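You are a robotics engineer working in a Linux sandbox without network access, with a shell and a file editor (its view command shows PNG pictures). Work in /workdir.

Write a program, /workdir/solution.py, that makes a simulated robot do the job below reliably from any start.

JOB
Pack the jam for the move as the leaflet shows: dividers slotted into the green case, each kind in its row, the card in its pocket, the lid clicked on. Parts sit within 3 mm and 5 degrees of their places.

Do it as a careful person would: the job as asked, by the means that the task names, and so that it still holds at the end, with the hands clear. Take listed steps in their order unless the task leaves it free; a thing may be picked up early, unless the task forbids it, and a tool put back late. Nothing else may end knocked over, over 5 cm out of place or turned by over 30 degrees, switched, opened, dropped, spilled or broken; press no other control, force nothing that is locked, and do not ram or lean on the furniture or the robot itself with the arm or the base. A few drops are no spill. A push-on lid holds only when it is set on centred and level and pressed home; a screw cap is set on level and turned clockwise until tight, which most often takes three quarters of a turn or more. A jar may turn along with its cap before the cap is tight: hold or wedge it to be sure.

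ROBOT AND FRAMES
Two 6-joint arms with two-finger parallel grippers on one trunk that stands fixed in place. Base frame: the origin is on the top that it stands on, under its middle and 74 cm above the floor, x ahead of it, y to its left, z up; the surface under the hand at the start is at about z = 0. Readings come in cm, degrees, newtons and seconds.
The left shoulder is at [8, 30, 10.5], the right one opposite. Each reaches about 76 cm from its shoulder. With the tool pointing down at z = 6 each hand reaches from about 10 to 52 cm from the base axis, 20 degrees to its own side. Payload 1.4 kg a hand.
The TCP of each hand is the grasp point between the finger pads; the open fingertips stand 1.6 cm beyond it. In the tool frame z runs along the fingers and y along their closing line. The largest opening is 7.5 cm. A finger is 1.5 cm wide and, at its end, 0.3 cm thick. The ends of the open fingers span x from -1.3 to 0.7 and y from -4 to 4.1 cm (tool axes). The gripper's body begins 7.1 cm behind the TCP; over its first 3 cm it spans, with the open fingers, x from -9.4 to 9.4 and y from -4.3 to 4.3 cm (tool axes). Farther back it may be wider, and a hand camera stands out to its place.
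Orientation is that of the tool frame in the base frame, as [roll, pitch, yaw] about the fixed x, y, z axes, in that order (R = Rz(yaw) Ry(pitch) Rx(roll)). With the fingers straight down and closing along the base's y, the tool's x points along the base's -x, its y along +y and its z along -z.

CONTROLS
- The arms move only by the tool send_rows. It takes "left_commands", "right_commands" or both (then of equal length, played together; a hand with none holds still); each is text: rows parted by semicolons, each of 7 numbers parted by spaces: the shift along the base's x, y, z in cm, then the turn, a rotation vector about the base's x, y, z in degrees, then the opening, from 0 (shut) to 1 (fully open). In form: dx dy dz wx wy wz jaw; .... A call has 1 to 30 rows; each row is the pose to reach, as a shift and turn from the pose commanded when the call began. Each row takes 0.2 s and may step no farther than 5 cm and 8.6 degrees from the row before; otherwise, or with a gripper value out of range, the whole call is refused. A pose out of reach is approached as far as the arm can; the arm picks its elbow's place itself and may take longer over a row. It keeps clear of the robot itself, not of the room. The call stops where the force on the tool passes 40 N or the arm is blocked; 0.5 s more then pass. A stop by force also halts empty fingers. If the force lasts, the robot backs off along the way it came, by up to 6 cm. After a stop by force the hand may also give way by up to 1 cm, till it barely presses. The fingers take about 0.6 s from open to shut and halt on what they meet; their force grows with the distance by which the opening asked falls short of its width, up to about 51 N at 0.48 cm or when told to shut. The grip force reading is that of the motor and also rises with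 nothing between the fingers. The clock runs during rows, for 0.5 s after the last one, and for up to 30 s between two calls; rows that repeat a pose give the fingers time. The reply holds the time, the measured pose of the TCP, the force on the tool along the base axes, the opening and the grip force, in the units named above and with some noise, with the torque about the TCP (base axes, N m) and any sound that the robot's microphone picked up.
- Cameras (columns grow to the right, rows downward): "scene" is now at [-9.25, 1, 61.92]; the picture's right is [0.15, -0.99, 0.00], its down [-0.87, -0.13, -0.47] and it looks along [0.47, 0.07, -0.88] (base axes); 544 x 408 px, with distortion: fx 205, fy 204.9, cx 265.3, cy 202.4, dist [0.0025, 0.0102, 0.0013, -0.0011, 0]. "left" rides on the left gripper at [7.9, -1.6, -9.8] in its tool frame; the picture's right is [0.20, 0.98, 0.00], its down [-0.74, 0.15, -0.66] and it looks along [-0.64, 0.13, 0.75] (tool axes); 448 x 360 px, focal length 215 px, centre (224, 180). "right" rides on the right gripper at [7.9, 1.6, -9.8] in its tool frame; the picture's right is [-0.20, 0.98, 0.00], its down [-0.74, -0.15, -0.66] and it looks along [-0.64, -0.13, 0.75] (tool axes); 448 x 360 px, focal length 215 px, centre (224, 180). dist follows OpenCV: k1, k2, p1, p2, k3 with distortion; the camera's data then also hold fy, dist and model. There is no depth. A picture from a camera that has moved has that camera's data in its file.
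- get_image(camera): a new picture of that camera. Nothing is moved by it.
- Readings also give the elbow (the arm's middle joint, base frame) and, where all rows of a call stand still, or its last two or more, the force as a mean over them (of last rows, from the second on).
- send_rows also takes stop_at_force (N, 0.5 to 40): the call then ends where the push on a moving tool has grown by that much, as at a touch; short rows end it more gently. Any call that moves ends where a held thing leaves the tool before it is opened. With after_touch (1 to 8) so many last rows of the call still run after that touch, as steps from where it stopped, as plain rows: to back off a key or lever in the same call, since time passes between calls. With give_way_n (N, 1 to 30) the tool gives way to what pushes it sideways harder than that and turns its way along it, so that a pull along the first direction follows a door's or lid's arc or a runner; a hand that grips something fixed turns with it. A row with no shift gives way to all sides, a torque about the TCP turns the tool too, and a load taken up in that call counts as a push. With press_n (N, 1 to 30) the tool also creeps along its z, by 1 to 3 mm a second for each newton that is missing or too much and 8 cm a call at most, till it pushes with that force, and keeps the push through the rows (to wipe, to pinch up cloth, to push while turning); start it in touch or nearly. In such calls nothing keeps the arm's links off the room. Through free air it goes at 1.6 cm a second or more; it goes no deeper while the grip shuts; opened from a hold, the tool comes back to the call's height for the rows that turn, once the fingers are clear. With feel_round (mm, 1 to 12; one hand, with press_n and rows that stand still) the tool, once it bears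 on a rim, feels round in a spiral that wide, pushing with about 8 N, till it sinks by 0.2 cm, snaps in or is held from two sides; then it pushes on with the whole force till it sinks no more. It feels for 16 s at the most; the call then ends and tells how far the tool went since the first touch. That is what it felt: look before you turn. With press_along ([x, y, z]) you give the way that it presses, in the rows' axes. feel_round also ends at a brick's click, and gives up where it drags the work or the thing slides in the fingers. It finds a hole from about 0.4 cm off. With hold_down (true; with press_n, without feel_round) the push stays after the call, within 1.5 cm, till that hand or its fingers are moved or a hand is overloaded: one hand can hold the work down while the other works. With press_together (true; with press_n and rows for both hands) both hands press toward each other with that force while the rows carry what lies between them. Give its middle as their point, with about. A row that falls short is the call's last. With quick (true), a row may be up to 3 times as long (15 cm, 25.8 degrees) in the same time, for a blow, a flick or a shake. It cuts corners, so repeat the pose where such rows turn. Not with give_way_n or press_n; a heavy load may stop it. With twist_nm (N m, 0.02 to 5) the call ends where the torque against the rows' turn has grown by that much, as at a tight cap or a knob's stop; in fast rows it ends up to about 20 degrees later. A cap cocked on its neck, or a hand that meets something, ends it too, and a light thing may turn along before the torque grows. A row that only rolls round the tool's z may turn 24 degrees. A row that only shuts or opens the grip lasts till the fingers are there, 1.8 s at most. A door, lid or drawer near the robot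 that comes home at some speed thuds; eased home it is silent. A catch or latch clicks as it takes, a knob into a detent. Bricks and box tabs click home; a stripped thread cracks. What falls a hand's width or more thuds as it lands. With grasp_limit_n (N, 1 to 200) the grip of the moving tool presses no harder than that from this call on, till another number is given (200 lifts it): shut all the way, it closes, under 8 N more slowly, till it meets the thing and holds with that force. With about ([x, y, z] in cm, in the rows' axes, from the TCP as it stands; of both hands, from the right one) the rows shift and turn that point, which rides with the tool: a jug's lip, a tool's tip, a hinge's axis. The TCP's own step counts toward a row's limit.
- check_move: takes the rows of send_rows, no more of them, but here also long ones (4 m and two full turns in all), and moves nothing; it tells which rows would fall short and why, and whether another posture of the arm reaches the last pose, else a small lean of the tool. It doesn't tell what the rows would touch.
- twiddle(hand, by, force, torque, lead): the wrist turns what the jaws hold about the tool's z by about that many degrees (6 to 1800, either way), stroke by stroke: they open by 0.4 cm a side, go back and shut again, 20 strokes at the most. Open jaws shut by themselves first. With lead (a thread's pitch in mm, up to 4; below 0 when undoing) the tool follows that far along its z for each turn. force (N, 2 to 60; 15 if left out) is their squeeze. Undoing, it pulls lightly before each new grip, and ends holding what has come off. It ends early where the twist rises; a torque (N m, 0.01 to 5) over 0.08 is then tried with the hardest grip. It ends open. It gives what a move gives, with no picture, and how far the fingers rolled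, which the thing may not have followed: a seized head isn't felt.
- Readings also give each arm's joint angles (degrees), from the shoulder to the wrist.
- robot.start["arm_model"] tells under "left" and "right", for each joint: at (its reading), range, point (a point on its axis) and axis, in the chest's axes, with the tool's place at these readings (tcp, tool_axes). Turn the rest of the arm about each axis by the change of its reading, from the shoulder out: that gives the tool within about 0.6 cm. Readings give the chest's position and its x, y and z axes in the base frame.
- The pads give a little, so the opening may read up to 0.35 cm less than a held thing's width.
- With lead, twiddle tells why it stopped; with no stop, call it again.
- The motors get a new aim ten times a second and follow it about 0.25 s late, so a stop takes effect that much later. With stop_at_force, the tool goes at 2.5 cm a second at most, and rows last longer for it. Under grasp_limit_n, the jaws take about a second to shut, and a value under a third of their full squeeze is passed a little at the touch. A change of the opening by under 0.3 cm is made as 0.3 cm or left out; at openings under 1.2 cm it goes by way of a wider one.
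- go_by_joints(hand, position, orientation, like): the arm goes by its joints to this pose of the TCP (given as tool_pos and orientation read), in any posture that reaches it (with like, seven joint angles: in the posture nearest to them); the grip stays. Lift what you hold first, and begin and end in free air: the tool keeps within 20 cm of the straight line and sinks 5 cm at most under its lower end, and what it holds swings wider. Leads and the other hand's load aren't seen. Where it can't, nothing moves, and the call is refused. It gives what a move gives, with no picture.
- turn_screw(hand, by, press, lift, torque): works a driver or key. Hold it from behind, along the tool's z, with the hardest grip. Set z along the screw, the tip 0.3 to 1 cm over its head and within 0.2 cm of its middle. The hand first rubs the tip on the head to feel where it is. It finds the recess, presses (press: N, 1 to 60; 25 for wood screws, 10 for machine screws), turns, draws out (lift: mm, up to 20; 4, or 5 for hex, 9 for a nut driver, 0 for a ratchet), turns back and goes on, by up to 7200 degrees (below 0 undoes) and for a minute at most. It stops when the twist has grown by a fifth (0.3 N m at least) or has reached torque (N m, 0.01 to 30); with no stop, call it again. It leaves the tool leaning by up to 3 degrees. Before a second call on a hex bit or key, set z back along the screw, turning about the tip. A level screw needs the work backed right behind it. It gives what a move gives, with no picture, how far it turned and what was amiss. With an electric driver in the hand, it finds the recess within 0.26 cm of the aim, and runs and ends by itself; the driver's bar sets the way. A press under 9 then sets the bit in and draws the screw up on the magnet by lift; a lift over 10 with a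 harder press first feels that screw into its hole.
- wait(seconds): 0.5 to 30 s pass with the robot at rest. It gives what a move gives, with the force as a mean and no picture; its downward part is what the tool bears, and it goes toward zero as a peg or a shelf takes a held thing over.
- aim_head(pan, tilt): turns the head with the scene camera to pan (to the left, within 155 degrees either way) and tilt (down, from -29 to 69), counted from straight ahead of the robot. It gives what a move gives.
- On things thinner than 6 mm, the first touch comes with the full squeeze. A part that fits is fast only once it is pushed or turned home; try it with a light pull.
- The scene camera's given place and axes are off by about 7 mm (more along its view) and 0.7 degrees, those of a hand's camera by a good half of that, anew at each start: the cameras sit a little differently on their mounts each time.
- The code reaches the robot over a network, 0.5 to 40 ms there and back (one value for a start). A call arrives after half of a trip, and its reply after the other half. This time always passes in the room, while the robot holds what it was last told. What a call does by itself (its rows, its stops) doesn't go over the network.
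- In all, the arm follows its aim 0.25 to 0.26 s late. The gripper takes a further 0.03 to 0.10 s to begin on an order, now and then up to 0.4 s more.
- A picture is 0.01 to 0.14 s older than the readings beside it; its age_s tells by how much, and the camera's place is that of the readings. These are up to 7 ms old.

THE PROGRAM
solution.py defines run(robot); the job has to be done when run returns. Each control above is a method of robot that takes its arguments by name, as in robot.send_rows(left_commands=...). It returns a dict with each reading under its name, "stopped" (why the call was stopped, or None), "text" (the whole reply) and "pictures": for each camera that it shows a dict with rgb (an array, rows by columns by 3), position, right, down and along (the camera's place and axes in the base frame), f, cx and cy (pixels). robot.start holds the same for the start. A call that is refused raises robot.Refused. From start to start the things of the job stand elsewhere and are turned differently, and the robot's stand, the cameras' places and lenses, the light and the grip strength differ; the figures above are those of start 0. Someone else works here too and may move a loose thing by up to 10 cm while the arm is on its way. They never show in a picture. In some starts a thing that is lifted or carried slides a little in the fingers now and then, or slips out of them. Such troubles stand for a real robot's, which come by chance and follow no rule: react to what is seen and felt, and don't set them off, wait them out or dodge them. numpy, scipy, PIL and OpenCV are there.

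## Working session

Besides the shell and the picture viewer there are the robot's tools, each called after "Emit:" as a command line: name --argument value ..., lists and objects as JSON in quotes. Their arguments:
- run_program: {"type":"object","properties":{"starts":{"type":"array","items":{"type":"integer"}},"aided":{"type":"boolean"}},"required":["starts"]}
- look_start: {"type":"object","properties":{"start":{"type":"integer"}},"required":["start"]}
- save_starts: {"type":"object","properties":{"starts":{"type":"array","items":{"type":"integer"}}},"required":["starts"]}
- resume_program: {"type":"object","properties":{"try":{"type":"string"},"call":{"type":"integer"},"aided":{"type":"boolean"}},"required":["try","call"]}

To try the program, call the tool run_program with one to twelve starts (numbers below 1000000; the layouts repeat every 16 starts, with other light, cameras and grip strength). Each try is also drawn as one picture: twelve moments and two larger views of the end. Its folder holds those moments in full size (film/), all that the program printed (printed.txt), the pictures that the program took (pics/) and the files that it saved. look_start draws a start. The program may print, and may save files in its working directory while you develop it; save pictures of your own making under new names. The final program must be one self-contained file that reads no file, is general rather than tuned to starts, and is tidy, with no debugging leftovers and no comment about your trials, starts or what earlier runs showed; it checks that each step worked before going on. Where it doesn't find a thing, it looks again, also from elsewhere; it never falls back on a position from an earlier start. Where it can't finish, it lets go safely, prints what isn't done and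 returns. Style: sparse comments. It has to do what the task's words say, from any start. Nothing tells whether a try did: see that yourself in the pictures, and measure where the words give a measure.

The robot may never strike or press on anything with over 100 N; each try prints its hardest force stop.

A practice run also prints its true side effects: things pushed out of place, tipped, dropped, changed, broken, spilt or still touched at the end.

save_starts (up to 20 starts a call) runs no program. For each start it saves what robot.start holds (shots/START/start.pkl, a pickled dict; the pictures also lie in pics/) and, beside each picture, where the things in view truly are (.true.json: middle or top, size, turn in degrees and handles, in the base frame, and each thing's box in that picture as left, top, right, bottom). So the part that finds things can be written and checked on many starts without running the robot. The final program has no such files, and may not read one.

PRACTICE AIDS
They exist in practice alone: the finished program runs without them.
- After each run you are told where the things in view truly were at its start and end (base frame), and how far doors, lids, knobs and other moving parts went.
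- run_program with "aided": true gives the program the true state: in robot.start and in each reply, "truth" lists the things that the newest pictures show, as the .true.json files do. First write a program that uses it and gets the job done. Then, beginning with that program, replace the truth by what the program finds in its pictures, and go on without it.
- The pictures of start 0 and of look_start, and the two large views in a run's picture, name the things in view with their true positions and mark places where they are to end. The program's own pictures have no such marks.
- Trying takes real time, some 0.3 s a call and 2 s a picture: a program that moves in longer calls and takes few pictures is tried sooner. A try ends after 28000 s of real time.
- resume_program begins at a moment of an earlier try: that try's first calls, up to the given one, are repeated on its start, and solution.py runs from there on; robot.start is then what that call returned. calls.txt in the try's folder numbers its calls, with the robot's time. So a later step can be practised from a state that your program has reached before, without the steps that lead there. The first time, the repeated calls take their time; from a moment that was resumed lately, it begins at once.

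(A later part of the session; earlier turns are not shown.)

View /workdir/v/b136.png

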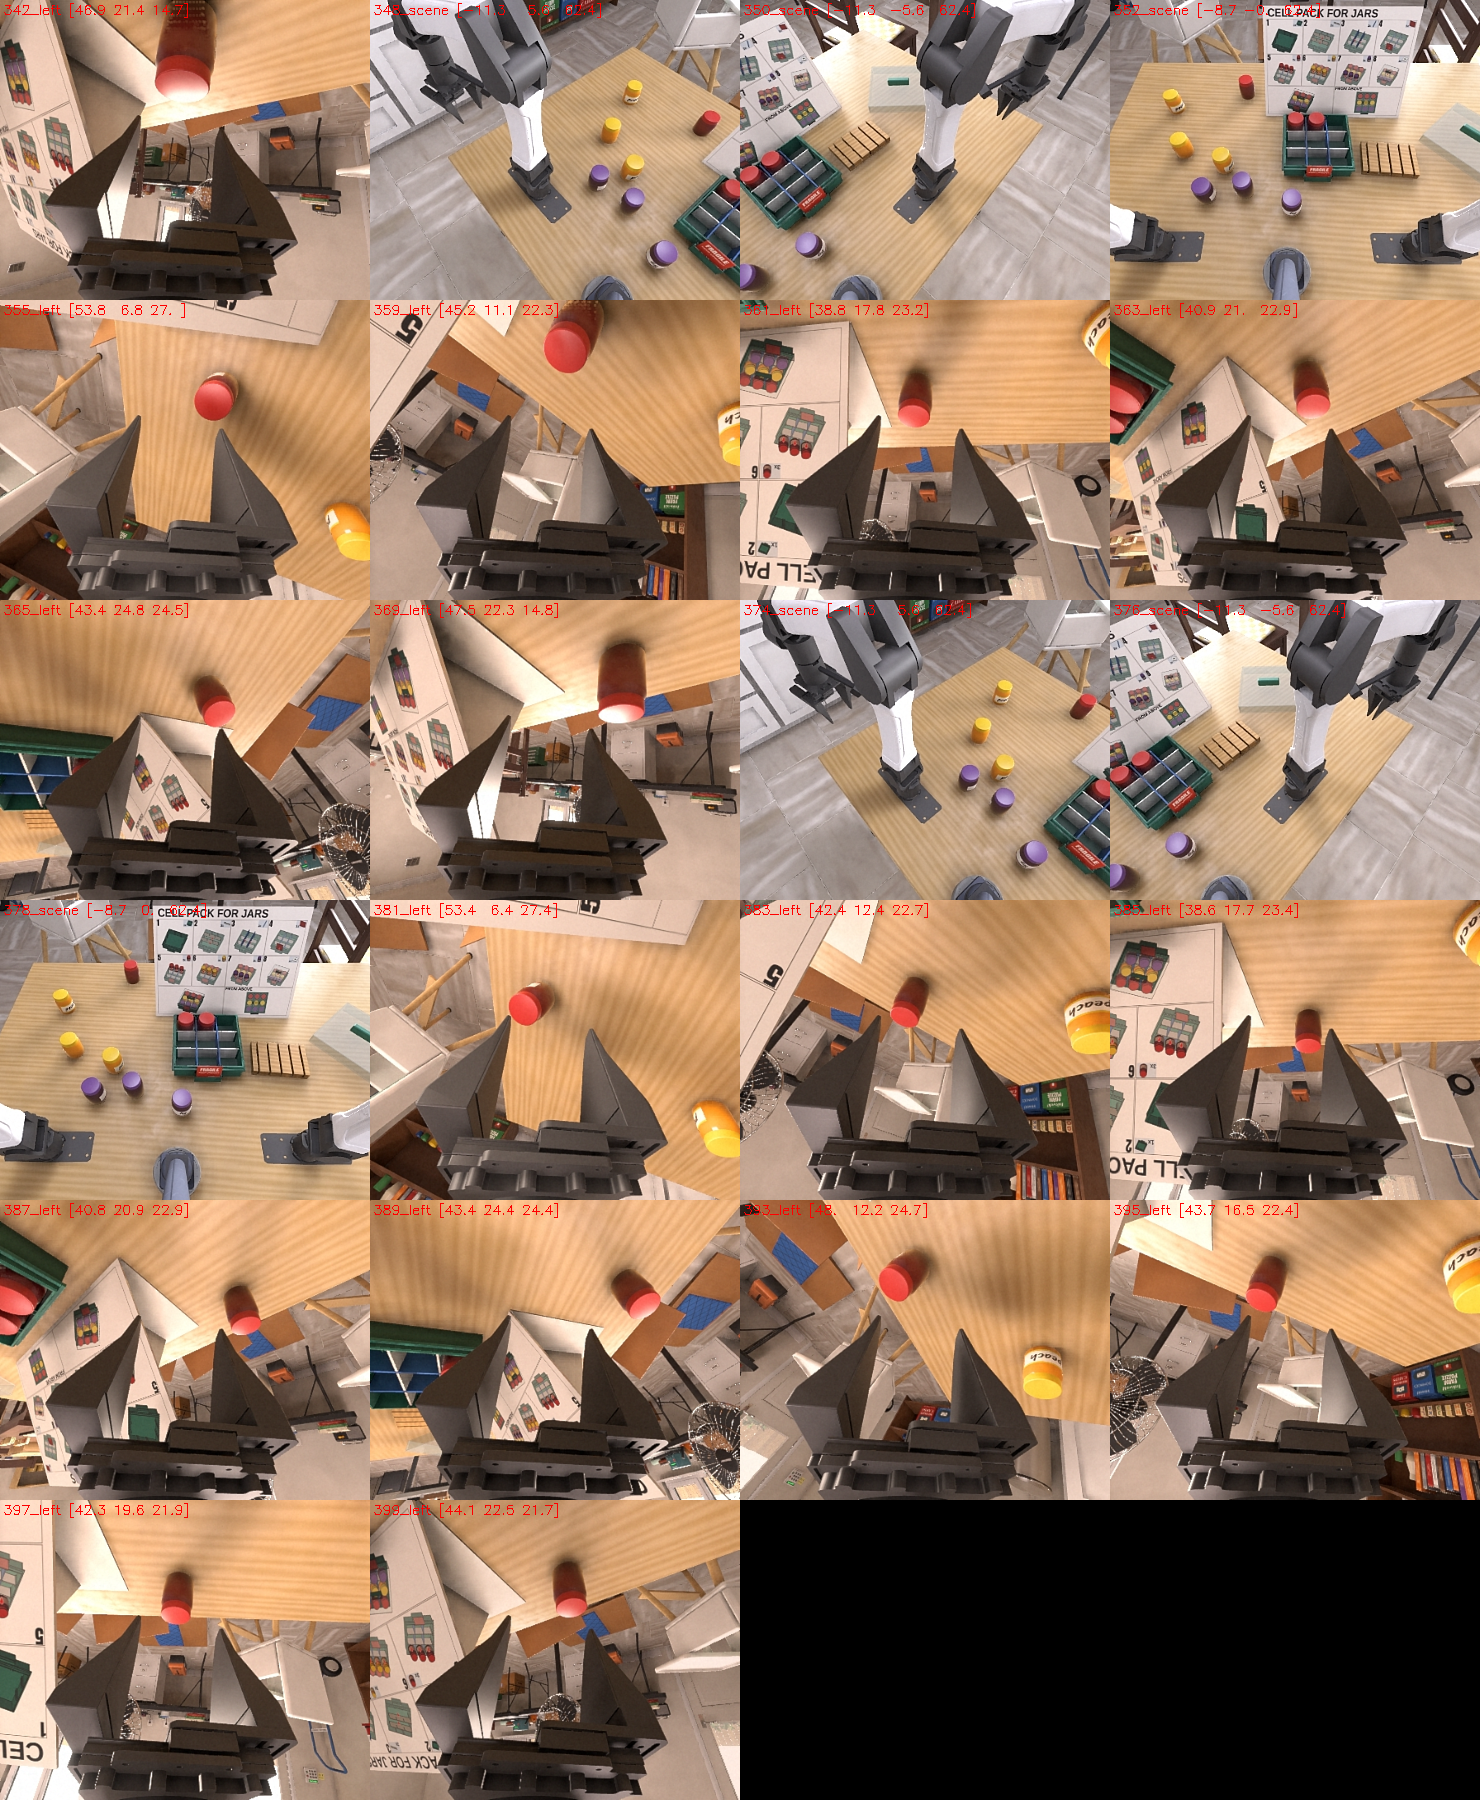

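View /workdir/v/b135.png

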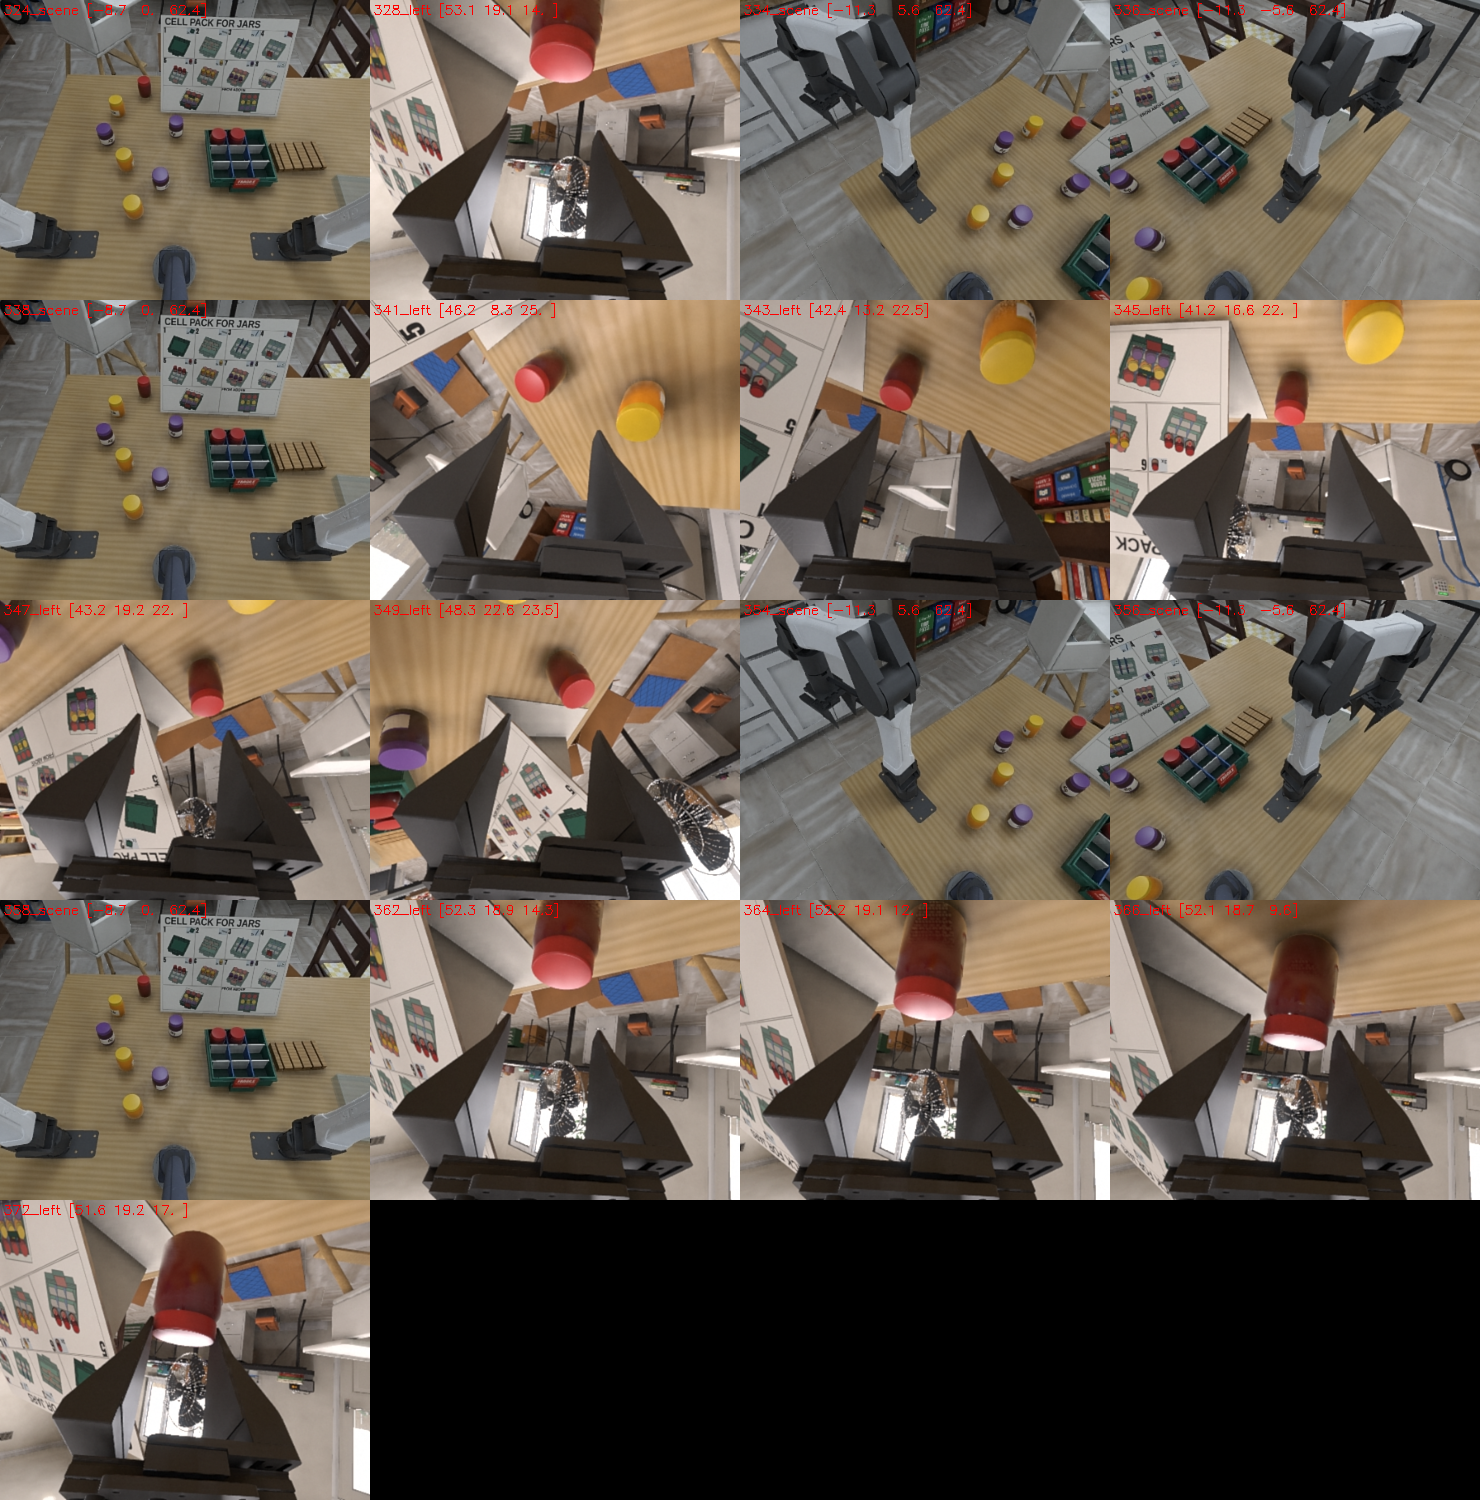

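```bash
cd /workdir; sed -n 1501,1945p solution.py
```

```text
# ---------------------------------------------------------------- handling

class Grips:
    """Ways to hold a thing: poses of the pads in its frame, and the turns that leave the thing alike.

    The fingers close along its y, or from edge to edge in the directions `across`: then gently, and the
    last `sink` of the way may be barred by what it lies on.
    """

    def __init__(self, name, points, width, opening, leans, best=None, across=None):
        sides = [np.eye(3)] if across is None else spin(1, across) @ spin(0, 90)
        ways = list(itertools.product(sides, points, leans))
        pads = np.array([pose(side @ spin(1, -lean) @ DOWN, point) for side, point, lean in ways])
        if best is None:
            cost = 4 - np.tanh(apply(inv(pads), [UP * BULK[name][0][2] / 2])[:, 0, 0] / 2)
            cost += 0 if across is None else np.array([(lean / 22) ** 4 for _, _, lean in ways])
        else:
            cost = ((np.array(leans) - best) / 20) ** 2
        body = apply(pads, Arm.BODY[:, :3] - PAD)
        free = (distance(body, np.eye(4), BULK[name][0]) - Arm.BODY[:, 3]).min(1) > 0.5
        self.pads, self.tool, self.cost = pads[free], pads[free] @ pose(p=-PAD), cost[free]
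        self.width, self.opening, self.usual = width, opening, best is not None
        self.squeeze, self.sink = (200, 0.0) if across is None else (8, 1.1)
        self.turns = flat(0, 0, np.arange(0, 360, 15 if name in KINDS else 180))

    def at(self, T, tool=None):
        """Tool poses, by turn and grip, for the thing at poses T."""
        return T[..., None, None, :, :] @ self.turns[:, None] @ (self.tool if tool is None else tool)


def all_grips(name):
    """The usual grips from above come first; the others are for a thing that lies askew."""
    leans, round_about, aslant = range(-15, 36, 5), range(0, 360, 20), range(-30, 46, 15)
    if name == 'lid':
        return [Grips(name, [(0, 0, 4.5)], 1.6, 4.0, leans, 0)]
    if name == 'card':
        return [Grips(name, [(2, 0, 6)], 0.3, 2.0, leans, -8),
                Grips(name, patch((-2, 2), (1.2, 5.6)), 0.3, 2.0, round_about),
                Grips(name, [(0, 0, 2.4)], 6.4, 7.5, aslant, across=(90, -90))]
    if name in KINDS:
        return [Grips(name, [(0, 0, 6.3)], 4.5, 6.2, range(-15, 56, 5), 5),
                Grips(name, [(0, 0, 6.3)], 4.5, 5.2, range(-30, 31, 10)),
                Grips(name, [(0, 0, 3.0)], 4.9, 6.6, range(40, 321, 10))]
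    return [Grips(name, [(-1.3, 0, 3.3)], 0.3, 2.0, leans, -5),
            Grips(name, patch((-7.3, -5.5, 5.5, 7.3), (1.1, 3.3)), 0.3, 2.0, round_about),
            Grips(name, patch((-7, -5, 5, 7), [2.2]), 4.4, 5.8, aslant, across=(0, 180))]


GRIPS = {name: all_grips(name) for name in WEIGHTS}


def usual(thing):
    return GRIPS[thing.name][0]


def release(width):
    """An opening that just lets go of a width."""
    return max(width + 0.7, 1.4)


class Site:
    """A place for a thing: it comes from the height `clear` and meets the mouth at `entry`, `lead` aside."""

    def __init__(self, carrier, local, entry=0.0, clear=JAR_TOP, lead=0.0, cant=0):
        self.carrier, self.local, self.entry, self.clear, self.cant = carrier, local, entry, clear, cant
        self.seat = local[2, 3] if carrier else 0.0
        self.lead, self.thing, self.tries = np.array([0, lead]), None, 0

    @property
    def T(self):
        return self.carrier.T @ self.local if self.carrier else self.local


class Packer(World):
    VIEWS = [(0, 14, 0, 0), (-3, 13, 5, 60), (-2, 12, 0, 100), (-6, 16, 25, 0),
             (4, 13, -15, 0), (-3, 13, 5, -60), (-2, 12, 0, -100)]
    VIEWS_OF_STRAYS = [(0, 16, 0, 100), (-2, 16, 5, 50), (2, 16, 0, 0), (-2, 16, 5, -50), (0, 16, 0, -100)]
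    ASIDES = [(0, 0), (0, 0), (0, -0.15), (0, 0.15), (0.15, 0), (-0.15, 0), (0.15, 0.2), (-0.15, 0.2),
              (0.3, 0), (-0.3, 0), (0, 0.3), (0.15, -0.2), (-0.15, -0.2)]

    # Getting to know the arms

    def view(self, arm, spot, back, height, lean, turn):
        """Joint angles from which the hand's camera sees a spot, as near to the wish as they can be."""
        away = spot - arm.chain.base[:2]
        bearing = np.degrees(np.arctan2(away[1], away[0]))
        for pull in range(0, 30, 3):
            T = flat(*spot, bearing) @ flat(max(15 - norm(away), 0) - pull, 0, turn * max(1 - pull / 25, 0.2))
            q, more = arm.solve_leaning(T @ pose(spin(1, -lean) @ DOWN, (-back, 0, height)), np.zeros(3), 5)
            if more < 25 and arm.clearance(q) > 3.5:
                return q
        raise Trouble('the %s hand cannot get a view' % arm.name)

    def calibrate(self, arm):
        """Learns the arm's errors from views of the case."""
        seen = 0
        for wish in self.VIEWS:
            try:
                arm.travel(self.view(arm, self.case.xy, *wish))
            except Trouble:
                continue
            pic = arm.look()
            fit, accept = self.measure(pic, self.case, (12, 6, 3, 2, 2))
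            if fit.share < 0.5 or not seen:
                self.belief.loosen(self.case.slot, np.multiply((1, 1, 3), seen > 0))
                start = self.search(pic, self.case, self.case.T, 6, 0.5, range(-12, 13, 3))[1]
                fit, accept = self.measure(pic, self.case, (20, 12, 6, 3, 2, 2), start)
            if fit.share > 0.5 and fit.count > 35:
                accept()
                self.turn_to_pocket(self.pocket_evidence(pic))
                seen += 1
        arm.park()
        return seen > 2

    def calibrate_arms(self):
        """A calibration counts only if the scene camera finds the case unmoved after it; returns its last pictures."""
        belief, waiting, spot = self.belief, list(self.arms), self.case.xy
        for _ in range(6):
            prior = belief.save()
            done = self.case.known and self.calibrate(waiting[0])
            learnt, pictures = belief.save(), self.scene_pictures()
            self.seek(pictures, self.case)
            last, spot = spot, self.case.xy
            if done and self.case.known and norm(spot - last) < 1:
                belief.restore(learnt)
                waiting.pop(0)
            else:
                belief.restore(prior)
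                self.find_case(pictures)
            if not waiting:
                return pictures
        raise Trouble('the case is not found')

    # Planning

    def rate(self, arm, tool, upright, clear, width, ignore, way=(0.0,)):
        """Cost of tool poses that are reached from distances `way` back, rise `upright`, then to `clear`."""
        q = arm.solve(tool[..., None, :, :] @ shift(z=-np.array(way)))
        cost = np.maximum(arm.strain(q).max(-1), arm.strain(arm.solve(shift(z=upright) @ tool)))
        ok = np.isfinite(cost)
        if ok.any():
            lean = arm.solve_leaning(shift(z=clear) @ tool[ok], PAD, 3)[1]
            with self.supposing({a: a.parking() for a in self.arms if a is not arm}):
                room = arm.clearance(q[ok], width, ignore).min(-1)
            cost[ok] += np.where(room > 0, 0.3 / (np.abs(room) + 0.1), np.inf)
            cost[ok] += (lean / 15) ** 2 + arm.cramp(q[ok]).max(-1)
        return cost + arm.misgiving(tool)

    @contextlib.contextmanager
    def supposing(self, postures):
        before = {arm: arm.q for arm in postures}
        for arm in postures:
            arm.q = postures[arm]
        yield
        for arm in before:
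            arm.q = before[arm]

    def rate_usual(self, arm, thing, tool, carrier, upright, clear, width):
        cost = self.rate(arm, tool, upright, clear, width, [thing] + [self.case] * (carrier is self.case))
        return np.where((tilt(tool) > 142) | (carrier is None), cost, np.inf)

    def opening(self, thing):
        return release(usual(thing).width) if thing.carrier is self.case else usual(thing).opening

    def rate_pick(self, arm, thing, T=None):
        """By turn and grip, for the thing where it is, or at poses T on the table."""
        T, carrier = (thing.T, thing.carrier) if T is None else (T, None)
        upright = {self.rack: 1.8, self.case: RIM}.get(carrier, 0.6)
        return self.rate_usual(arm, thing, usual(thing).at(T), carrier, upright, 6, self.opening(thing))

    def rate_put(self, arm, thing, site, held=False):
        """By grip, at the best turn; for the grip that the thing is held by, by turn."""
        tool = usual(thing).at(site.T, inv(thing.local) if held else None)
        return self.rate_usual(arm, thing, tool, site.carrier, site.entry + 0.6 - site.seat,
                               site.clear + 1 - site.seat, release(usual(thing).width)).min(-1 if held else -2)

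    def plan(self, things, sites):
        """The cheapest (cost, arm, thing, site, turn, grip) that takes a thing straight to a site."""
        plans = []
        for arm in self.arms:
            puts = [self.rate_put(arm, things[0], site) for site in sites]
            for thing in things:
                picks = self.rate_pick(arm, thing) + usual(thing).cost
                for site, put in zip(sites, puts):
                    cost = picks + put
                    plans.append((cost.min(), arm, thing, site) + least(cost))
        return min(plans, key=lambda plan: plan[0])

    def obstacle(self, things, sites):
        """A loose thing without which there would be a plan."""
        for other in self.jars + [self.lid]:
            if other.known and not other.carrier and other not in things:
                other.known = False
                cost, other.known = self.plan(things, sites)[0], True
                if np.isfinite(cost):
                    return other
        return None

    def stopovers(self, thing, sites):
        """Free poses on the table, what it costs each arm's grips to be there, and the cost from there on."""
        x, y = np.meshgrid(np.arange(12, 42, 3), np.arange(-36, 37, 3))
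        poses = np.concatenate([flat(x.ravel(), y.ravel(), yaw)
                                for yaw in ([0] if thing in self.jars else range(0, 180, 30))])
        feet = apply(poses, np.vstack([thing.skin, thing.middle])) * [1, 1, 0] + UP * 2.1
        poses = poses[(self.room(feet, [thing]).min(-1) > 2) & self.on_table(feet, 3).all(-1)]
        if not len(poses):
            raise Trouble('there is no room to set down the %s' % thing.name)
        there = {arm: self.rate_pick(arm, thing, poses).min(1) + usual(thing).cost for arm in self.arms}
        onward = [(there[arm] + self.rate_put(arm, thing, site)).min(1) for arm in self.arms for site in sites]
        return poses, there, np.min(onward, 0) if sites else np.zeros(len(poses))

    def relay(self, things, sites):
        """The cheapest plan that takes a thing to a stopover."""
        plans = []
        for thing in things:
            poses, there, onward = self.stopovers(thing, sites)
            for arm in self.arms:
                cost = self.rate_pick(arm, thing) + there[arm][:, None] + onward[:, None, None]
                spot, turn, grip = least(cost)
                plans.append((cost.min(), arm, thing, Site(None, poses[spot]), turn, grip))
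        return min(plans, key=lambda plan: plan[0])

    def stopover_for_load(self, arm, sites):
        poses, _, onward = self.stopovers(arm.held, sites)
        cost = self.rate_put(arm, arm.held, Site(None, poses), True).min(1) + onward
        return Site(None, poses[cost.argmin()]) if np.isfinite(cost.min()) else None

    def plan_rescue(self, thing, T):
        """The cheapest (cost, arm, grips, turn, grip) for a thing that lies askew at pose T."""
        plans, T = [], shift(z=max(-apply(T, thing.skin)[:, 2].min(), 0)) @ T
        upright = RIM if distance(apply(T, thing.middle), self.case.T, self.case.bulk[0]) < 0 else 1.8
        for arm, grips in itertools.product(self.arms, GRIPS[thing.name]):
            way = grips.sink + np.array([0, 0.7, 1.4, 2.5, 4, 7])
            cost = self.rate(arm, grips.at(T), upright, 7, grips.opening, [thing, self.case], way) + grips.cost
            plans.append((cost.min(), arm, grips) + least(cost))
        return min(plans, key=lambda plan: plan[0])

    def plan_shove(self, thing):
        """The cheapest (arm, tool pose, move) by which shut fingertips bring a thing to where fingers fit.

        They push a jar from behind, and draw a plate along under them.
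        """
        ignore, middle, plans = [thing, self.case], apply(thing.T, thing.middle), [(np.inf,)]
        turns = spin(2, np.arange(0, 360, 6))[:, None] @ spin(1, -np.arange(-12, 67, 6)) @ DOWN
        bearing, jar = np.degrees(np.arctan2(thing.T[1, 2], thing.T[0, 2])), thing in self.jars
        for way in spin(2, bearing + np.arange(0, 360, 90 if jar else 45))[:, :, 0] if thing is not self.lid else []:
            behind, onward = (((middle - apply(thing.T, thing.hull)) @ way).max() + 1) * jar, np.inf
            tools = (pose(turns, middle - way * behind) @ pose(p=-TIP)).reshape(-1, 4, 4)
            for length in (13, 9, 6, 3):
                path = pose(p=np.outer(np.linspace(0, length, 9), way))
                room = self.room(apply(path @ thing.T, thing.skin) * [1, 1, 0] + UP * (middle[2] + 1.5), ignore).min(-1)
                if room.min() < min(room[0], 0) - 0.4 or not self.on_table(middle + way * length, 10):
                    continue
                onward = min(onward + 10, self.plan_rescue(thing, path[-1] @ thing.T)[0] + 0.1 * length)
                for arm in self.arms:
                    cost = self.rate(arm, path[::4, None] @ tools, 1.8, 7, 0, ignore, (0.9, 3)).max(0) + onward
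                    cost += self.rate(arm, tools, 1.8, 7, 0, [self.case]) if jar else 0
                    plans.append((cost.min(), arm, tools[cost.argmin()], path[-1]))
        plan = min(plans, key=lambda plan: plan[0])
        if np.isinf(plan[0]):
            raise Trouble('no hand can get at the %s' % thing.name)
        return plan[1:]

    def plan_handover(self, giver, taker, sites):
        """The giver's joint angles, and the taker's (grips, turn, grip), that bring the load on best."""
        thing, way = giver.held, shift(z=-np.array([0, 3.5, 7]))
        spots = list(itertools.product((25, 32), (-7, 0, 7), (19, 25)))
        turns = Rotation.from_quat(np.random.default_rng(0).normal(size=(2500, 4))).as_matrix()
        T = pose(turns[:, None], spots).reshape(-1, 4, 4) @ pose(p=-thing.middle)
        offers = giver.solve(T[:, None] @ inv(thing.local) @ way)
        effort = giver.strain(offers).max(1) + 8 / np.maximum(giver.chain.margin(offers).min(1), 1)
        best = np.argsort(effort)[:600]
        (given, radii), plans = giver.hand(giver.width + 1.5), []
        for grips in GRIPS[thing.name]:
            tools, (hand, more) = grips.at(thing.local), taker.hand(grips.opening + 1)
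            apart = np.min([(norm(apply(tools @ back, hand)[..., None, :] - given) - more[:, None] - radii)
                            .min((-1, -2)) for back in way], 0)
            onward = 10 * (not grips.usual) + grips.cost + np.where(apart > 1.3, 3 / np.abs(apart), np.inf)
            if grips.usual and thing in self.plates:
                onward += np.min([self.rate_put(taker, thing, site) for site in sites], 0)
            q = taker.solve(grips.at(T[best]))
            cost = effort[best, None, None] + onward + taker.strain(q) + 20 / np.maximum(taker.chain.margin(q), 1)
            cost += taker.misgiving(grips.at(T[best]))
            plans += [(cost.flat[i], grips) + np.unravel_index(i, cost.shape) for i in np.argsort(cost, None)[:150]]
        for cost, grips, i, turn, grip in sorted(plans, key=lambda plan: plan[0]):
            offer, q = offers[best[i], 0], taker.solve(grips.at(T[best[i]])[turn, grip] @ way)
            with self.supposing({giver: offer, taker: taker.parking()}):
                free = (giver.clearance(offer, None, [thing], giver.load()) > 2.5
                        and taker.clearance(q, grips.opening + 1, [thing]).min() > 0)
            if free and np.isfinite(cost) and taker.chain.margin(q).min() > 5:
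                return offer, grips, turn, grip
        raise Trouble('the %s cannot be handed over' % thing.name)

    # Looking

    def sight(self, pic, thing, span=0.0):
        """Corrects the place of a thing on the table, and the arm's errors, from a hand's picture."""
        start = self.search(pic, thing, thing.T, span, 0.3, range(-6, 7, 3))[1] if span else None
        fit, accept = self.measure(pic, thing, start=start)
        good = fit.share > (0.35 if self.veiled else 0.45) and fit.count > 15
        if good:
            accept()
        return fit.share * good

    def comb(self, pic, thing, span, turn=0):
        """The best (score, spot) within a span of where a thing is thought to be, coarsely and then finely."""
        spot = self.search(pic, thing, thing.T, span, 0.6, range(turn - 15, turn + 16, 5))[1]
        return self.search(pic, thing, spot, 0.9, 0.3, range(-4, 5, 2))

    def shifted(self, pic, thing, share):
        """Whether a thing fits better some way off: a long one that is shifted along itself half fits anywhere."""
        step = gap(np.eye(4), inv(thing.T) @ self.comb(pic, thing, 10.2)[1])
        fit = self.refit(pic, thing, np.zeros(3), (0.3, 0.3, 0.1, 0.3, 0.3, 1.5), guess=step)[0]
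        return norm((step + fit.x)[:2]) > 0.7 and fit.share > share + 0.05

    def tell_slots(self, pic):
        """Makes sure by the plates' colours that the rack is not taken to be a slot on, or the other way round."""
        score, spot = max((self.comb(pic, self.rack, 12, turn) for turn in (0, 180)), key=lambda found: found[0])
        if score > max(0.55, self.comb(pic, self.rack, 1.2)[0] + 0.1):
            self.rack.stand(spot, (0.7, 0.7, 3))
            raise Trouble('the rack is not where it was')

    def case_lifted(self, pic):
        shares = [self.refit(pic, self.case, np.zeros(3), (0.5, 0.5, 0.4, 2, 2, 2), (20, 12, 6, 3, 2, 2),
                             np.r_[0, 0, z, 0, 0, 0])[0].share for z in np.arange(0, 6.1, 1.5)]
        return max(shares) > shares[0] + 0.25

    def follow_up(self, arm, thing, span=0.0):
        """Looks at a thing that may have been shifted a little; returns the picture."""
        pic = clear = arm.look()
        if self.veiled:
            clear = pic.unveiled(apply(inv(pic.T) @ self.lid.T, self.lid.skin))
        self.belief.loosen(thing.slot, (0.03, 0.03, 0.1))
        share = self.sight(clear, thing, span)
        if not share:
            self.belief.loosen(thing.slot, (1, 1, 3))
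            share = self.sight(clear, thing, 2.4)
        if not share or share < 0.75 and thing not in self.jars and self.shifted(clear, thing, share):
            raise Lost(thing)
        pic.T = clear.T
        return pic

    def check_load(self, arm, pic, first=False, doubt=False):
        """Makes sure of the thing in the hand, and notices where it has slid in the fingers."""
        thing, point, pic.T = arm.held, apply(inv(arm.held.local), PAD), arm.T @ arm.mount
        near, local = self.refit(pic, thing, point, (0.15, 0.03, 0.1, 0.15, 0.4, 0.15))
        if near.share < (0.93 if doubt else 0.65):
            guesses = list(itertools.product((-0.6, 0, 0.6), (0, -0.6), range(-21, 22, 7)))
            if thing in self.plates:
                guesses += itertools.product(np.arange(-3, 3.1, 0.75), (-0.6, 0.6), (-7, 0, 7))
            fits = [self.refit(pic, thing, point, (0.3, 0.03, 0.3, 0.15, 2.5, 0.15), guess=np.array([x, 0, z, 0, a, 0]))
                    for x, z, a in guesses]
            scale = max(np.median([fit.sought for fit, _ in fits]), 10)

            def merit(fit, slid):
                pad = apply(inv(slid), PAD)
                if min(distance(pad, np.eye(4), block) for block in thing.bulk) > 0.4:
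                    return -np.inf
                slip = 0.02 * norm(pad - point) + 0.008 * tilt(inv(thing.local) @ slid)
                return (1.7 * fit.count - 0.7 * fit.sought) / scale - slip

            wide, slid = max(fits, key=lambda fit: merit(*fit))
            if wide.share > 0.65 and merit(wide, slid) > merit(near, local) + (0.12 if doubt else 0.2):
                thing.local = slid
                return
        if near.share > 0.6 and norm(near.x[:3]) > 0.15 or near.share > 0.3 and first:
            thing.local = local

    def pinpoint(self, pic, thing, spread, otherwise=None):
        """The pose on its carrier that a thing has in a picture; if it is not seen well, the one it had."""
        guesses = np.vstack([np.zeros(6), np.eye(3, 6), -np.eye(3, 6)]) * spread
        reaches = (16, 8, 4, 2, 2) if spread > 0.6 else (8, 4, 2, 2)
        fit, local = max((self.refit(pic, thing, thing.middle, np.repeat([0.6, 3], 3) * spread, reaches, guess)
                          for guess in guesses), key=lambda fit: fit[0].share)
        if fit.share > 0.4 and fit.count > 12:
            return local
        if otherwise is None:
            return thing.local
        thing.local = otherwise
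        return self.pinpoint(pic, thing, 0.7)

    def locate(self, thing, scene):
        """Looks for a missing thing from several sides: where it was last, then where its colour shows."""
        for spot in [thing.xy] * thing.seen + list(self.seeds(self.without_known(scene), thing.shapes[0].key, 3, 3)):
            views = []
            for _ in range(3):
                views = self.look_over(spot) or views
                stray = Stray(self, thing, spot, views + scene[:3])
                T, carrier, merit = stray.search(self.seats(thing))
                last, spot = spot, apply(T, thing.middle)[:2]
                if merit < 0.1 or norm(spot - last) < 7:
                    break
            if merit > 0.23 and views:
                break
        else:
            return
        thing.seen = True
        if not carrier:
            return thing.stand(T, (0.5, 0.5, 3))
        thing.ride(carrier, inv(carrier.T) @ T)
        if carrier is Table and thing in self.plates:
            thing.local = T @ stray.right_way_up([(pic, self.pinpoint(pic, thing, 0.5)) for pic in views])

    def seats(self, thing):
        """The free slots and cells that a thing can fall into, as (carrier, pose on it)."""
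        seats = [(self.case, site.local) for things, sites in self.steps() for site in sites
                 if things[0].bulk == thing.bulk and thing is not self.lid]
        if thing in self.plates and self.rack.known:
            seats += [(self.rack, shift(x, y, RACK_FLOOR)) for y in range(-6, 7, 3) for x in np.arange(-3, 3.1, 0.3)]
        return [(carrier, local) for carrier, local in seats if carrier.known and not any(
            other.carrier is carrier and norm((other.local - local)[int(carrier is self.rack):2, 3]) < 1
            for other in self.things)]

    def onlooker(self, spot):
        arm = min(self.arms, key=lambda arm: abs(norm(spot - arm.chain.base[:2]) - 28))
        self.make_way(arm)
        return arm

    def look_over(self, spot):
        arm, views = self.onlooker(spot), []
        for wish in self.VIEWS_OF_STRAYS:
            with contextlib.suppress(Trouble):
                arm.travel(self.view(arm, spot, *wish))
                views.append(arm.look())
                if self.case.known and norm(self.case.xy - spot) < 25:
                    self.sight(views[-1], self.case)
                self.mask_arms(views[-1])
        return views

    def misfit(self, arm, thing, site, pic=None):
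        """How a thing that stands in its seat is off, and how well it is seen there."""
        pic = pic or self.follow_up(arm, self.case)
        carrier, local = thing.carrier, thing.local
        thing.ride(self.case, site.local)
        sigma, starts = (0.1, 0.1, 0.2, 1.5, 1, 0.5), [((12, 6, 3, 2, 2), np.zeros(6))]
        if thing in self.jars:
            sigma = (0.3, 0.3, 0.001, 0.1, 0.1, 0.1)
            starts += [((3, 3, 2, 2), np.r_[xy, 0, 0, 0, 0]) for xy in itertools.product((-0.25, 0, 0.25), repeat=2)]
        fits = [(self.refit(pic, thing, np.zeros(3), sigma, *start)[0], start[1]) for start in starts]
        thing.ride(carrier, local)
        return max(((guess + fit.x, fit.share) for fit, guess in fits), key=lambda found: found[1])

    # Taking and setting down

    def make_way(self, arm):
```

```bash
cd /workdir; sed -n 1945,2378p solution.py
```

```text
    def make_way(self, arm):
        for other in self.arms:
            if other is not arm:
                other.park()

    def hover(self, arm, T, pivot):
        q, lean = arm.solve_leaning(T, pivot, 3)
        if np.isinf(lean):
            raise Trouble('the %s arm cannot reach' % arm.name)
        arm.travel(q)

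    def draw_out(self, arm):
        """Lifts a load that is in the case clear of it; if the case comes along, sets both back and lets go."""
        thing, start, pivot = arm.held, arm.T, arm.held.local[:3, 3]
        if not self.case.known or thing.bottom > RIM - 0.7 or norm(thing.xy - self.case.xy) > 11:
            return
        arm.line(shift(z=RIM + 0.5 - thing.bottom) @ start, pivot, 1.0)
        if thing in self.plates and self.case_lifted(arm.look()):
            arm.line(start, pivot, 0.5)
            arm.drop()
            self.rise(arm, 10.0)
            raise Lost(thing, 'sticks in the case')

    def rise(self, arm, height):
        """Straight up until the pads, or the load's foot, are at a height."""
        if arm.held:
            self.draw_out(arm)
        pivot, low = (arm.held.local[:3, 3], arm.held.bottom) if arm.held else (PAD, apply(arm.T, PAD)[2])
        if low < height:
            arm.line(shift(z=height - low) @ arm.T, pivot)

    def approach(self, arm, thing, turn, grip):
        grips, base = usual(thing), thing.carrier or thing
        self.make_way(arm)
        arm.open_to(self.opening(thing))
        tool = thing.T @ grips.turns[turn] @ grips.tool[grip]
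        self.hover(arm, shift(z=max(4.0, 10.3 - tool[2, 3])) @ tool, PAD)
        if base is self.rack and thing in self.plates[:2]:
            self.tell_slots(arm.look())
        pic = self.follow_up(arm, base, 2.4)
        for jar in self.jars:
            if jar is not thing and jar.known and not jar.carrier and norm(jar.xy - thing.xy) < 13:
                self.sight(pic, jar, 1.2)

    def take(self, arm, thing, turn, grip):
        grips, base = usual(thing), thing.carrier or thing

        def tool(z=0.0):
            return shift(z=z) @ thing.T @ grips.turns[turn] @ grips.tool[grip]

        arm.line(tool(2.3), PAD)
        self.follow_up(arm, base)
        arm.settle(tool(2.3), PAD, 0.25, 2)
        arm.line(tool(), PAD, 1.0)
        self.follow_up(arm, base)
        if arm.settle(tool(), PAD, 0.15, 2) > 0.6:
            arm.failures.append(tool())
            raise Trouble('the fingers do not get down to the %s' % thing.name)
        self.grasp(arm, thing, thing.T @ grips.turns[turn], grips)
        thing.ready = True
        self.rise(arm, 8.0)
        self.check_load(arm, arm.look(), True)

    def grasp(self, arm, thing, T, grips, grip=0):
        """Shuts the fingers on a thing at pose T; the pads centre it and square it up."""
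        pads, opening = inv(arm.T) @ T @ grips.pads[grip], arm.width
        arm.open_to(0, grips.squeeze)
        if abs(arm.width - grips.width) > 0.6 or arm.width < 0.08:
            arm.open_to(opening)
            raise Trouble('the fingers miss the %s' % thing.name) if thing.carrier in self.arms else Lost(thing)
        pitch = np.degrees(np.arctan2(pads[0, 2], pads[2, 2]))
        thing.ride(arm, pose(spin(1, pitch), pads[:3, 3] * [1, 0, 1]) @ inv(grips.pads[grip]))
        arm.held, arm.held_width, arm.lift = thing, arm.width, WEIGHTS[thing.name]

    def seize(self, arm, thing, grips, turn, grip):
        """Closes in on a thing that lies askew or in the other hand, along the fingers."""
        def tool(back):
            return thing.T @ grips.turns[turn] @ grips.tool[grip] @ shift(z=-back)

        arm.open_to(grips.opening + (thing.carrier in self.arms))
        self.hover(arm, tool(7), PAD)
        first = thing.local
        try:
            for spread, back in ((1.0, 5), (0.5, 3.5), (0.3, 1.3), (0.15, 1.3)):
                thing.local = self.pinpoint(arm.look(), thing, spread, first if spread == 0.5 else None)
                if arm.settle(tool(back), PAD, 0.2, 2) > (0.8 if spread < 0.2 else 1.2):
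                    raise Trouble('the fingers do not get to the %s' % thing.name)
            arm.line(tool(-0.3 if grips.sink and apply(thing.T, thing.middle)[2] < 1 else 0), PAD, 0.5)
            self.grasp(arm, thing, thing.T @ grips.turns[turn], grips, grip)
        except Trouble:
            arm.failures.append(tool(0))
            arm.line(arm.T @ shift(z=-5), PAD, 1.0)
            raise
        thing.ready = grips.usual and thing not in self.jars

    def rescue(self, thing):
        cost, arm, grips, turn, grip = self.plan_rescue(thing, thing.T)
        if np.isinf(cost):
            return self.shove(thing)
        self.make_way(arm)
        self.seize(arm, thing, grips, turn, grip)
        arm.line(shift(z=1.8) @ arm.T, PAD, 0.5)
        self.rise(arm, 8.0)
        if grips.usual:
            self.check_load(arm, arm.look(), True)

    def shove(self, thing):
        arm, tool, move = self.plan_shove(thing)
        self.make_way(arm)
        arm.open_to(0)
        self.hover(arm, shift(z=7) @ tool, PAD)
        for spread, height in ((1.0, 4), (0.5, 1)):
            before, thing.local = apply(thing.T, thing.middle), self.pinpoint(arm.look(), thing, spread)
            tool = pose(p=apply(thing.T, thing.middle) - before) @ tool
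            arm.settle(shift(z=height) @ tool, TIP, 0.3, 1)
        arm.lift = 0.0 if thing in self.jars else -4.0
        try:
            for T in (tool, move @ tool):
                arm.line(shift(z=-0.2) @ T, TIP, 0.6)
        finally:
            arm.lift, thing.local = 0.0, move @ thing.local
            thing.lose()
        self.look_around()

    def hand_over(self, giver, sites):
        taker, thing = next(arm for arm in self.arms if arm is not giver), giver.held
        offer, grips, turn, grip = self.plan_handover(giver, taker, sites)
        taker.park()
        giver.travel(offer)
        self.seize(taker, thing, grips, turn, grip)
        giver.held, giver.lift = None, 0.0
        giver.open_to(giver.width + 1.5)
        giver.line(giver.T @ shift(z=-7), PAD, 1.0)
        giver.park()

    def put(self, arm, site):
        thing = arm.held
        cost = self.rate_put(arm, thing, site, True)
        if np.isinf(cost.min()):
            raise Trouble('the %s cannot be set down as it is held' % thing.name)
        turn = usual(thing).turns[cost.argmin()]

        def at(z, aside=(0, 0), cant=0):
            """The tool's pose and pivot that hold the thing's foot, or its lower corner, at height z over the site."""
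            corner = shift(np.sign(cant) * thing.bulk[0][0])
            T = shift(z=z - site.seat) @ site.T @ shift(*aside) @ corner @ pose(spin(1, cant)) @ inv(corner)
            return T @ turn @ inv(thing.local), thing.local[:3, 3]

        self.make_way(arm)
        self.hover(arm, *at(max(site.clear + 1, 8)))
        if site.carrier:
            self.insert(arm, site, at)
        if thing is self.lid and site.carrier:
            self.press_lid(arm)
        else:
            self.set_down(arm, site, at)
        self.let_go(arm, site)
        for _ in range(3 if thing in self.jars and site.carrier else 0):
            off, share = self.misfit(arm, thing, site)
            if share < 0.6 or norm(off[:2]) < 0.15:
                break
            self.grasp(arm, thing, site.T @ twist(off) @ turn, usual(thing))
            self.set_down(arm, site, at)
            self.let_go(arm, site)
        self.rise(arm, max(10.0, apply(arm.T, PAD)[2] + 3))
        if site.carrier:
            self.check_seat(arm, thing, site)

    def insert(self, arm, site, at):
        """Lines the load up over its seat and feels it in, a little aside where it catches.

        Into a tight mouth it goes corner first; then it is drawn against that end and set straight.
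        """
        thing, z, cants = arm.held, max(site.entry - 1.2, site.seat + 0.2), np.array([0, 1, -1]) * site.cant
        tools = np.array([at(z, cant=cant)[0] for cant in cants])
        cant = cants[(self.rate(arm, tools, 2, 4, arm.width, [thing, self.case]) + [20, 0, 0]).argmin()]
        ahead = np.array([np.sign(cant), 0])

        def look(doubt=False):
            self.check_load(arm, self.follow_up(arm, self.case), doubt and thing in self.plates, doubt)

        look(thing in self.plates)
        arm.settle(*at(site.clear + 0.8), 0.4, 2)
        for attempt, aside in enumerate(site.lead + self.ASIDES):
            mouth = aside - 0.5 * ahead
            arm.line(*at(site.entry + 0.6, mouth, cant), 1.0)
            for doubt in (attempt > 0, False):
                look(doubt)
                arm.settle(*at(site.entry + 0.6, mouth, cant), 0.06 if thing in self.plates else 0.1)
            if arm.line(*at(z, mouth, cant), 0.5):
                break
            if thing.bottom > (z + site.entry) / 2:
                continue
            if cant:
                arm.line(*at(z, aside + 0.1 * ahead, cant), 0.5)
                arm.line(*at(z, 0.25 * ahead), 0.5)
            if thing is not self.lid:
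                arm.line(*at(site.seat + 0.4), 1.0)
            if thing.T[2, 3] < site.seat + 1.1:
                return look()
            self.draw_out(arm)
        thing.ready = False
        raise Trouble('the %s does not go in' % thing.name)

    def set_down(self, arm, site, at):
        """Lowers the load onto its seat; a jar is set down again until it stands in the middle."""
        thing, aside = arm.held, np.zeros(2)
        centred = thing in self.jars and site.carrier
        for _ in range(4):
            arm.lift = WEIGHTS[thing.name]
            arm.line(*at(site.seat + 0.4, aside), 1.0)
            within = 0.08 if centred else 0.3
            if thing.bottom > site.seat + 1.3 or arm.settle(*at(site.seat + 0.3, aside), within, 2) > 1:
                raise Trouble('something is in the way of the %s' % thing.name)
            arm.lift = 0.0
            arm.line(*at(site.seat - 0.2, aside), 0.5)
            off, share = self.misfit(arm, thing, site) if centred else (None, 0)
            if share < 0.6 or norm(off[:2]) < 0.11:
                return
            aside = np.clip(aside - 0.7 * off[:2], -0.5, 0.5)

    def let_go(self, arm, site):
        thing, arm.held, arm.lift = arm.held, None, 0.0
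        if not site.carrier:
            arm.relax()
        arm.open_to(release(usual(thing).width))
        if site.carrier:
            thing.ride(site.carrier, site.local)
        else:
            thing.stand(site.T, (0.3, 0.3, 1))

    def check_seat(self, arm, thing, site):
        """Counts a site as filled once its thing is seen there; one that is off is set again."""
        def amiss(off):
            most = np.inf if thing is self.lid else 0.2 if thing in self.jars else 0.3
            return norm(apply(twist(off), thing.middle) - thing.middle) > most

        off, share = self.misfit(arm, thing, site)
        for wish in self.VIEWS[:3]:
            if share < 0.6 or thing in self.plates and amiss(off):
                arm.travel(self.view(arm, self.case.xy, *wish))
                off, share = max((off, share), self.misfit(arm, thing, site),
                                 key=lambda found: found[1] - 0.25 * amiss(found[0]) * (thing in self.plates))
        if share < 0.4:
            raise Lost(thing, 'is not seen in its place')
        site.tries += 1
        if not amiss(off) or site.tries > 2:
            site.thing = thing
        thing.ride(site.carrier, site.local if site.thing and thing in self.plates else site.local @ twist(off))

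    def review(self, sites):
        """Looks over the packed jars from several sides, and reopens the site of any that has been nudged."""
        offs = {site: [] for site in sites if site.thing in self.jars}
        for wish in self.VIEWS:
            with contextlib.suppress(Trouble):
                arm = self.onlooker(self.case.xy)
                arm.travel(self.view(arm, self.case.xy, *wish))
                pic = self.follow_up(arm, self.case)
                for site in offs:
                    off, share = self.misfit(arm, site.thing, site, pic)
                    offs[site] += [off] * bool(share > 0.6)
        for site in offs:
            off = np.median(offs[site] or [np.zeros(6)], 0)
            if norm(off[:2]) > 0.2:
                site.thing.ride(self.case, site.local @ twist(off))
                site.thing = None

    def press_lid(self, arm):
        """Presses harder and harder until the lid snaps on, then tries it with a light pull."""
        self.heard, force = '', 0.0
        arm.lift, arm.bias = 0.0, np.zeros(6)
        rest = np.tile(arm.solve(shift(z=LID_SEAT + 0.1 - self.lid.T[2, 3]) @ arm.T), (5, 1))
        while force < 40 and 'snap' not in self.heard:
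            if arm.send(rest, -np.linspace(force, force + 4, 5)):
                force = 0.0
                break
            force += 4
        arm.send(rest, np.linspace(-force, 0, 5))
        height = self.lid.T[2, 3]
        arm.send(rest, np.linspace(2, 5, 5))
        held = self.lid.T[2, 3] - height < 0.45
        arm.send(rest)
        if not held:
            raise Trouble('the lid does not click on')

    # The job

    def pass_on(self, arm, sites):
        """Puts the load in a site; if its grip is unfit for that, on the table or into the other hand."""
        thing = arm.held
        costs = [self.rate_put(arm, thing, site, True).min() for site in sites]
        if thing.ready and np.isfinite(min(costs)):
            return self.put(arm, sites[np.argmin(costs)])
        stopover = thing not in self.plates and self.stopover_for_load(arm, sites)
        return self.put(arm, stopover) if stopover else self.hand_over(arm, sites)

    def bring(self, things, sites):
        """Takes one of the things one step toward one of the sites."""
        for thing in things:
            if thing.carrier in self.arms:
                return self.pass_on(thing.carrier, sites)
        for thing in things:
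            if thing.carrier is Table:
                return self.rescue(thing)
        for thing, site in itertools.product(things, sites):
            if thing.carrier is self.case and np.allclose(thing.local, site.local, atol=0.1):
                arm = self.onlooker(self.case.xy)
                arm.travel(self.view(arm, self.case.xy, *self.VIEWS[0]))
                return self.check_seat(arm, thing, site)
        plan = self.plan(things, sites)
        if plan[0] > 9 and not things[0].carrier:
            self.look_around()
            plan = min(self.plan(things, sites), self.relay(things, sites), key=lambda p: p[0])
        if np.isinf(plan[0]):
            other = self.obstacle(things, sites)
            raise Lost(other, 'is in the way') if other else Trouble('no arm can bring the %s' % things[0].name)
        _, arm, thing, site, turn, grip = plan
        self.approach(arm, thing, turn, grip)
        self.take(arm, thing, turn, grip)
        self.put(arm, site)

    def steps(self):
        case, plates = self.case, self.plates
        places = [flat(0, CELL / 2), flat(0, -CELL / 2), flat(CELL / 2, 0, 90), flat(-CELL / 2, 0, 90)]
        for plate, place in zip(plates, places):
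            yield [plate], [Site(case, place @ shift(z=FLOOR), RIM, RIM)]
        yield plates[4:], [Site(case, flat(0, POCKET, 0, FLOOR), 3.1, RIM, -0.15, 13)]
        for name, row in zip(KINDS, (CELL, 0, -CELL)):
            yield ([jar for jar in self.jars if jar.name == name],
                   [Site(case, flat(x, row, 0, FLOOR), RIM, FLOOR + JAR_TOP) for x in (-CELL, 0, CELL)])
        yield [self.lid], [Site(case, flat(0, 0, 0, LID_SEAT), RIM + 0.3, FLOOR + JAR_TOP)]

    def prepare(self):
        for arm in self.arms:
            arm.calibrate_camera()
        before = self.scene_pictures()
        self.find_table(before)
        self.find_case(before)
        for arm in self.arms:
            arm.park()
        pictures = self.calibrate_arms()
        self.head = self.calibrate_head(pictures)
        for pic in before + pictures:
            pic.T = pic.T @ self.head
        self.find_table(pictures)
        self.survey(before + pictures)
        if not all(thing.known for thing in self.things):
            self.look_around()

    def look_around(self):
        """Finds everything anew; what the parked arms hide is sought with the arms elsewhere."""
        pictures, loose = [], [self.lid] + self.plates + self.jars
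        carriers = {self.case} | {plate.carrier for plate in self.plates} & {self.rack}
        for bearing in (100, 45, 0):
            for arm in self.arms:
                with contextlib.suppress(Trouble):
                    self.rise(arm, 9.0 if arm.held else 12.5)
                arm.park(bearing)
            pictures += self.scene_pictures()
            self.survey(pictures)
            if all(thing.known for thing in carriers) and all(thing.known or thing.seen for thing in loose):
                break
        for thing in loose:
            if thing.carrier is self.rack and self.rack.seen and not self.rack.known:
                thing.lose()
            if not thing.known:
                self.locate(thing, pictures)

    def fill(self, things, sites):
        trouble, troubles = None, 0
        for _ in range(10 + 6 * len(sites)):
            free = [site for site in sites if not site.thing]
            if not free or troubles > 4 + len(sites):
                break
            try:
                if trouble:
                    self.recover(trouble, things)
                loose = [t for t in things if t in self.present() and all(site.thing is not t for site in sites)]
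                if not loose or not self.case.known:
                    raise Trouble('the %s is not found' % (self.case if loose else things[0]).name)
                self.bring([t for t in loose if t.carrier is self.case] or loose, free)
                trouble = None
            except Trouble as error:
                trouble, troubles = error, troubles + 1
        if not all(site.thing for site in sites):
            raise trouble or Trouble('the %s does not stay in its place' % things[0].name)

    def recover(self, trouble, things):
        lost = [thing for thing in self.things if thing.carrier is Table]
        if isinstance(trouble, Lost) and trouble.thing is self.rack:
            others = any(plate.carrier is self.rack for plate in self.plates if plate not in things)
            lost += things + [self.rack] * others
        elif isinstance(trouble, Lost):
            lost.append(trouble.thing)
        for thing in lost:
            thing.lose()
        self.look_around()

    def pack(self, steps):
        self.prepare()
        contents = [site for _, sites in steps[:-1] for site in sites]
        for _ in range(3):
            if not all(site.thing for site in contents):
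                for step in steps[:-1]:
                    self.fill(*step)
                self.review(contents)
        for step in steps:
            self.fill(*step)

    def finish(self):
        """Sets down whatever a hand still holds, and clears the hands."""
        for arm in self.arms:
            with contextlib.suppress(Trouble, self.robot.Refused):
                stopover = arm.held and self.stopover_for_load(arm, [])
                if stopover:
                    self.put(arm, stopover)
            with contextlib.suppress(Trouble, self.robot.Refused):
                if arm.held:
                    arm.line(shift(z=-arm.held.bottom) @ arm.T, PAD, 0.5)
                    arm.drop()
                self.rise(arm, 10.0)
                arm.park()


def run(robot):
    packer = Packer(robot)
    steps = list(packer.steps())
    try:
        packer.pack(steps)
    except (Trouble, robot.Refused) as trouble:
        missing = [things[0].name for things, sites in steps for site in sites if not site.thing]
        print('Stopped: %s. Not in place: %s.' % (trouble, ', '.join(missing)))
    finally:
        packer.finish()
```

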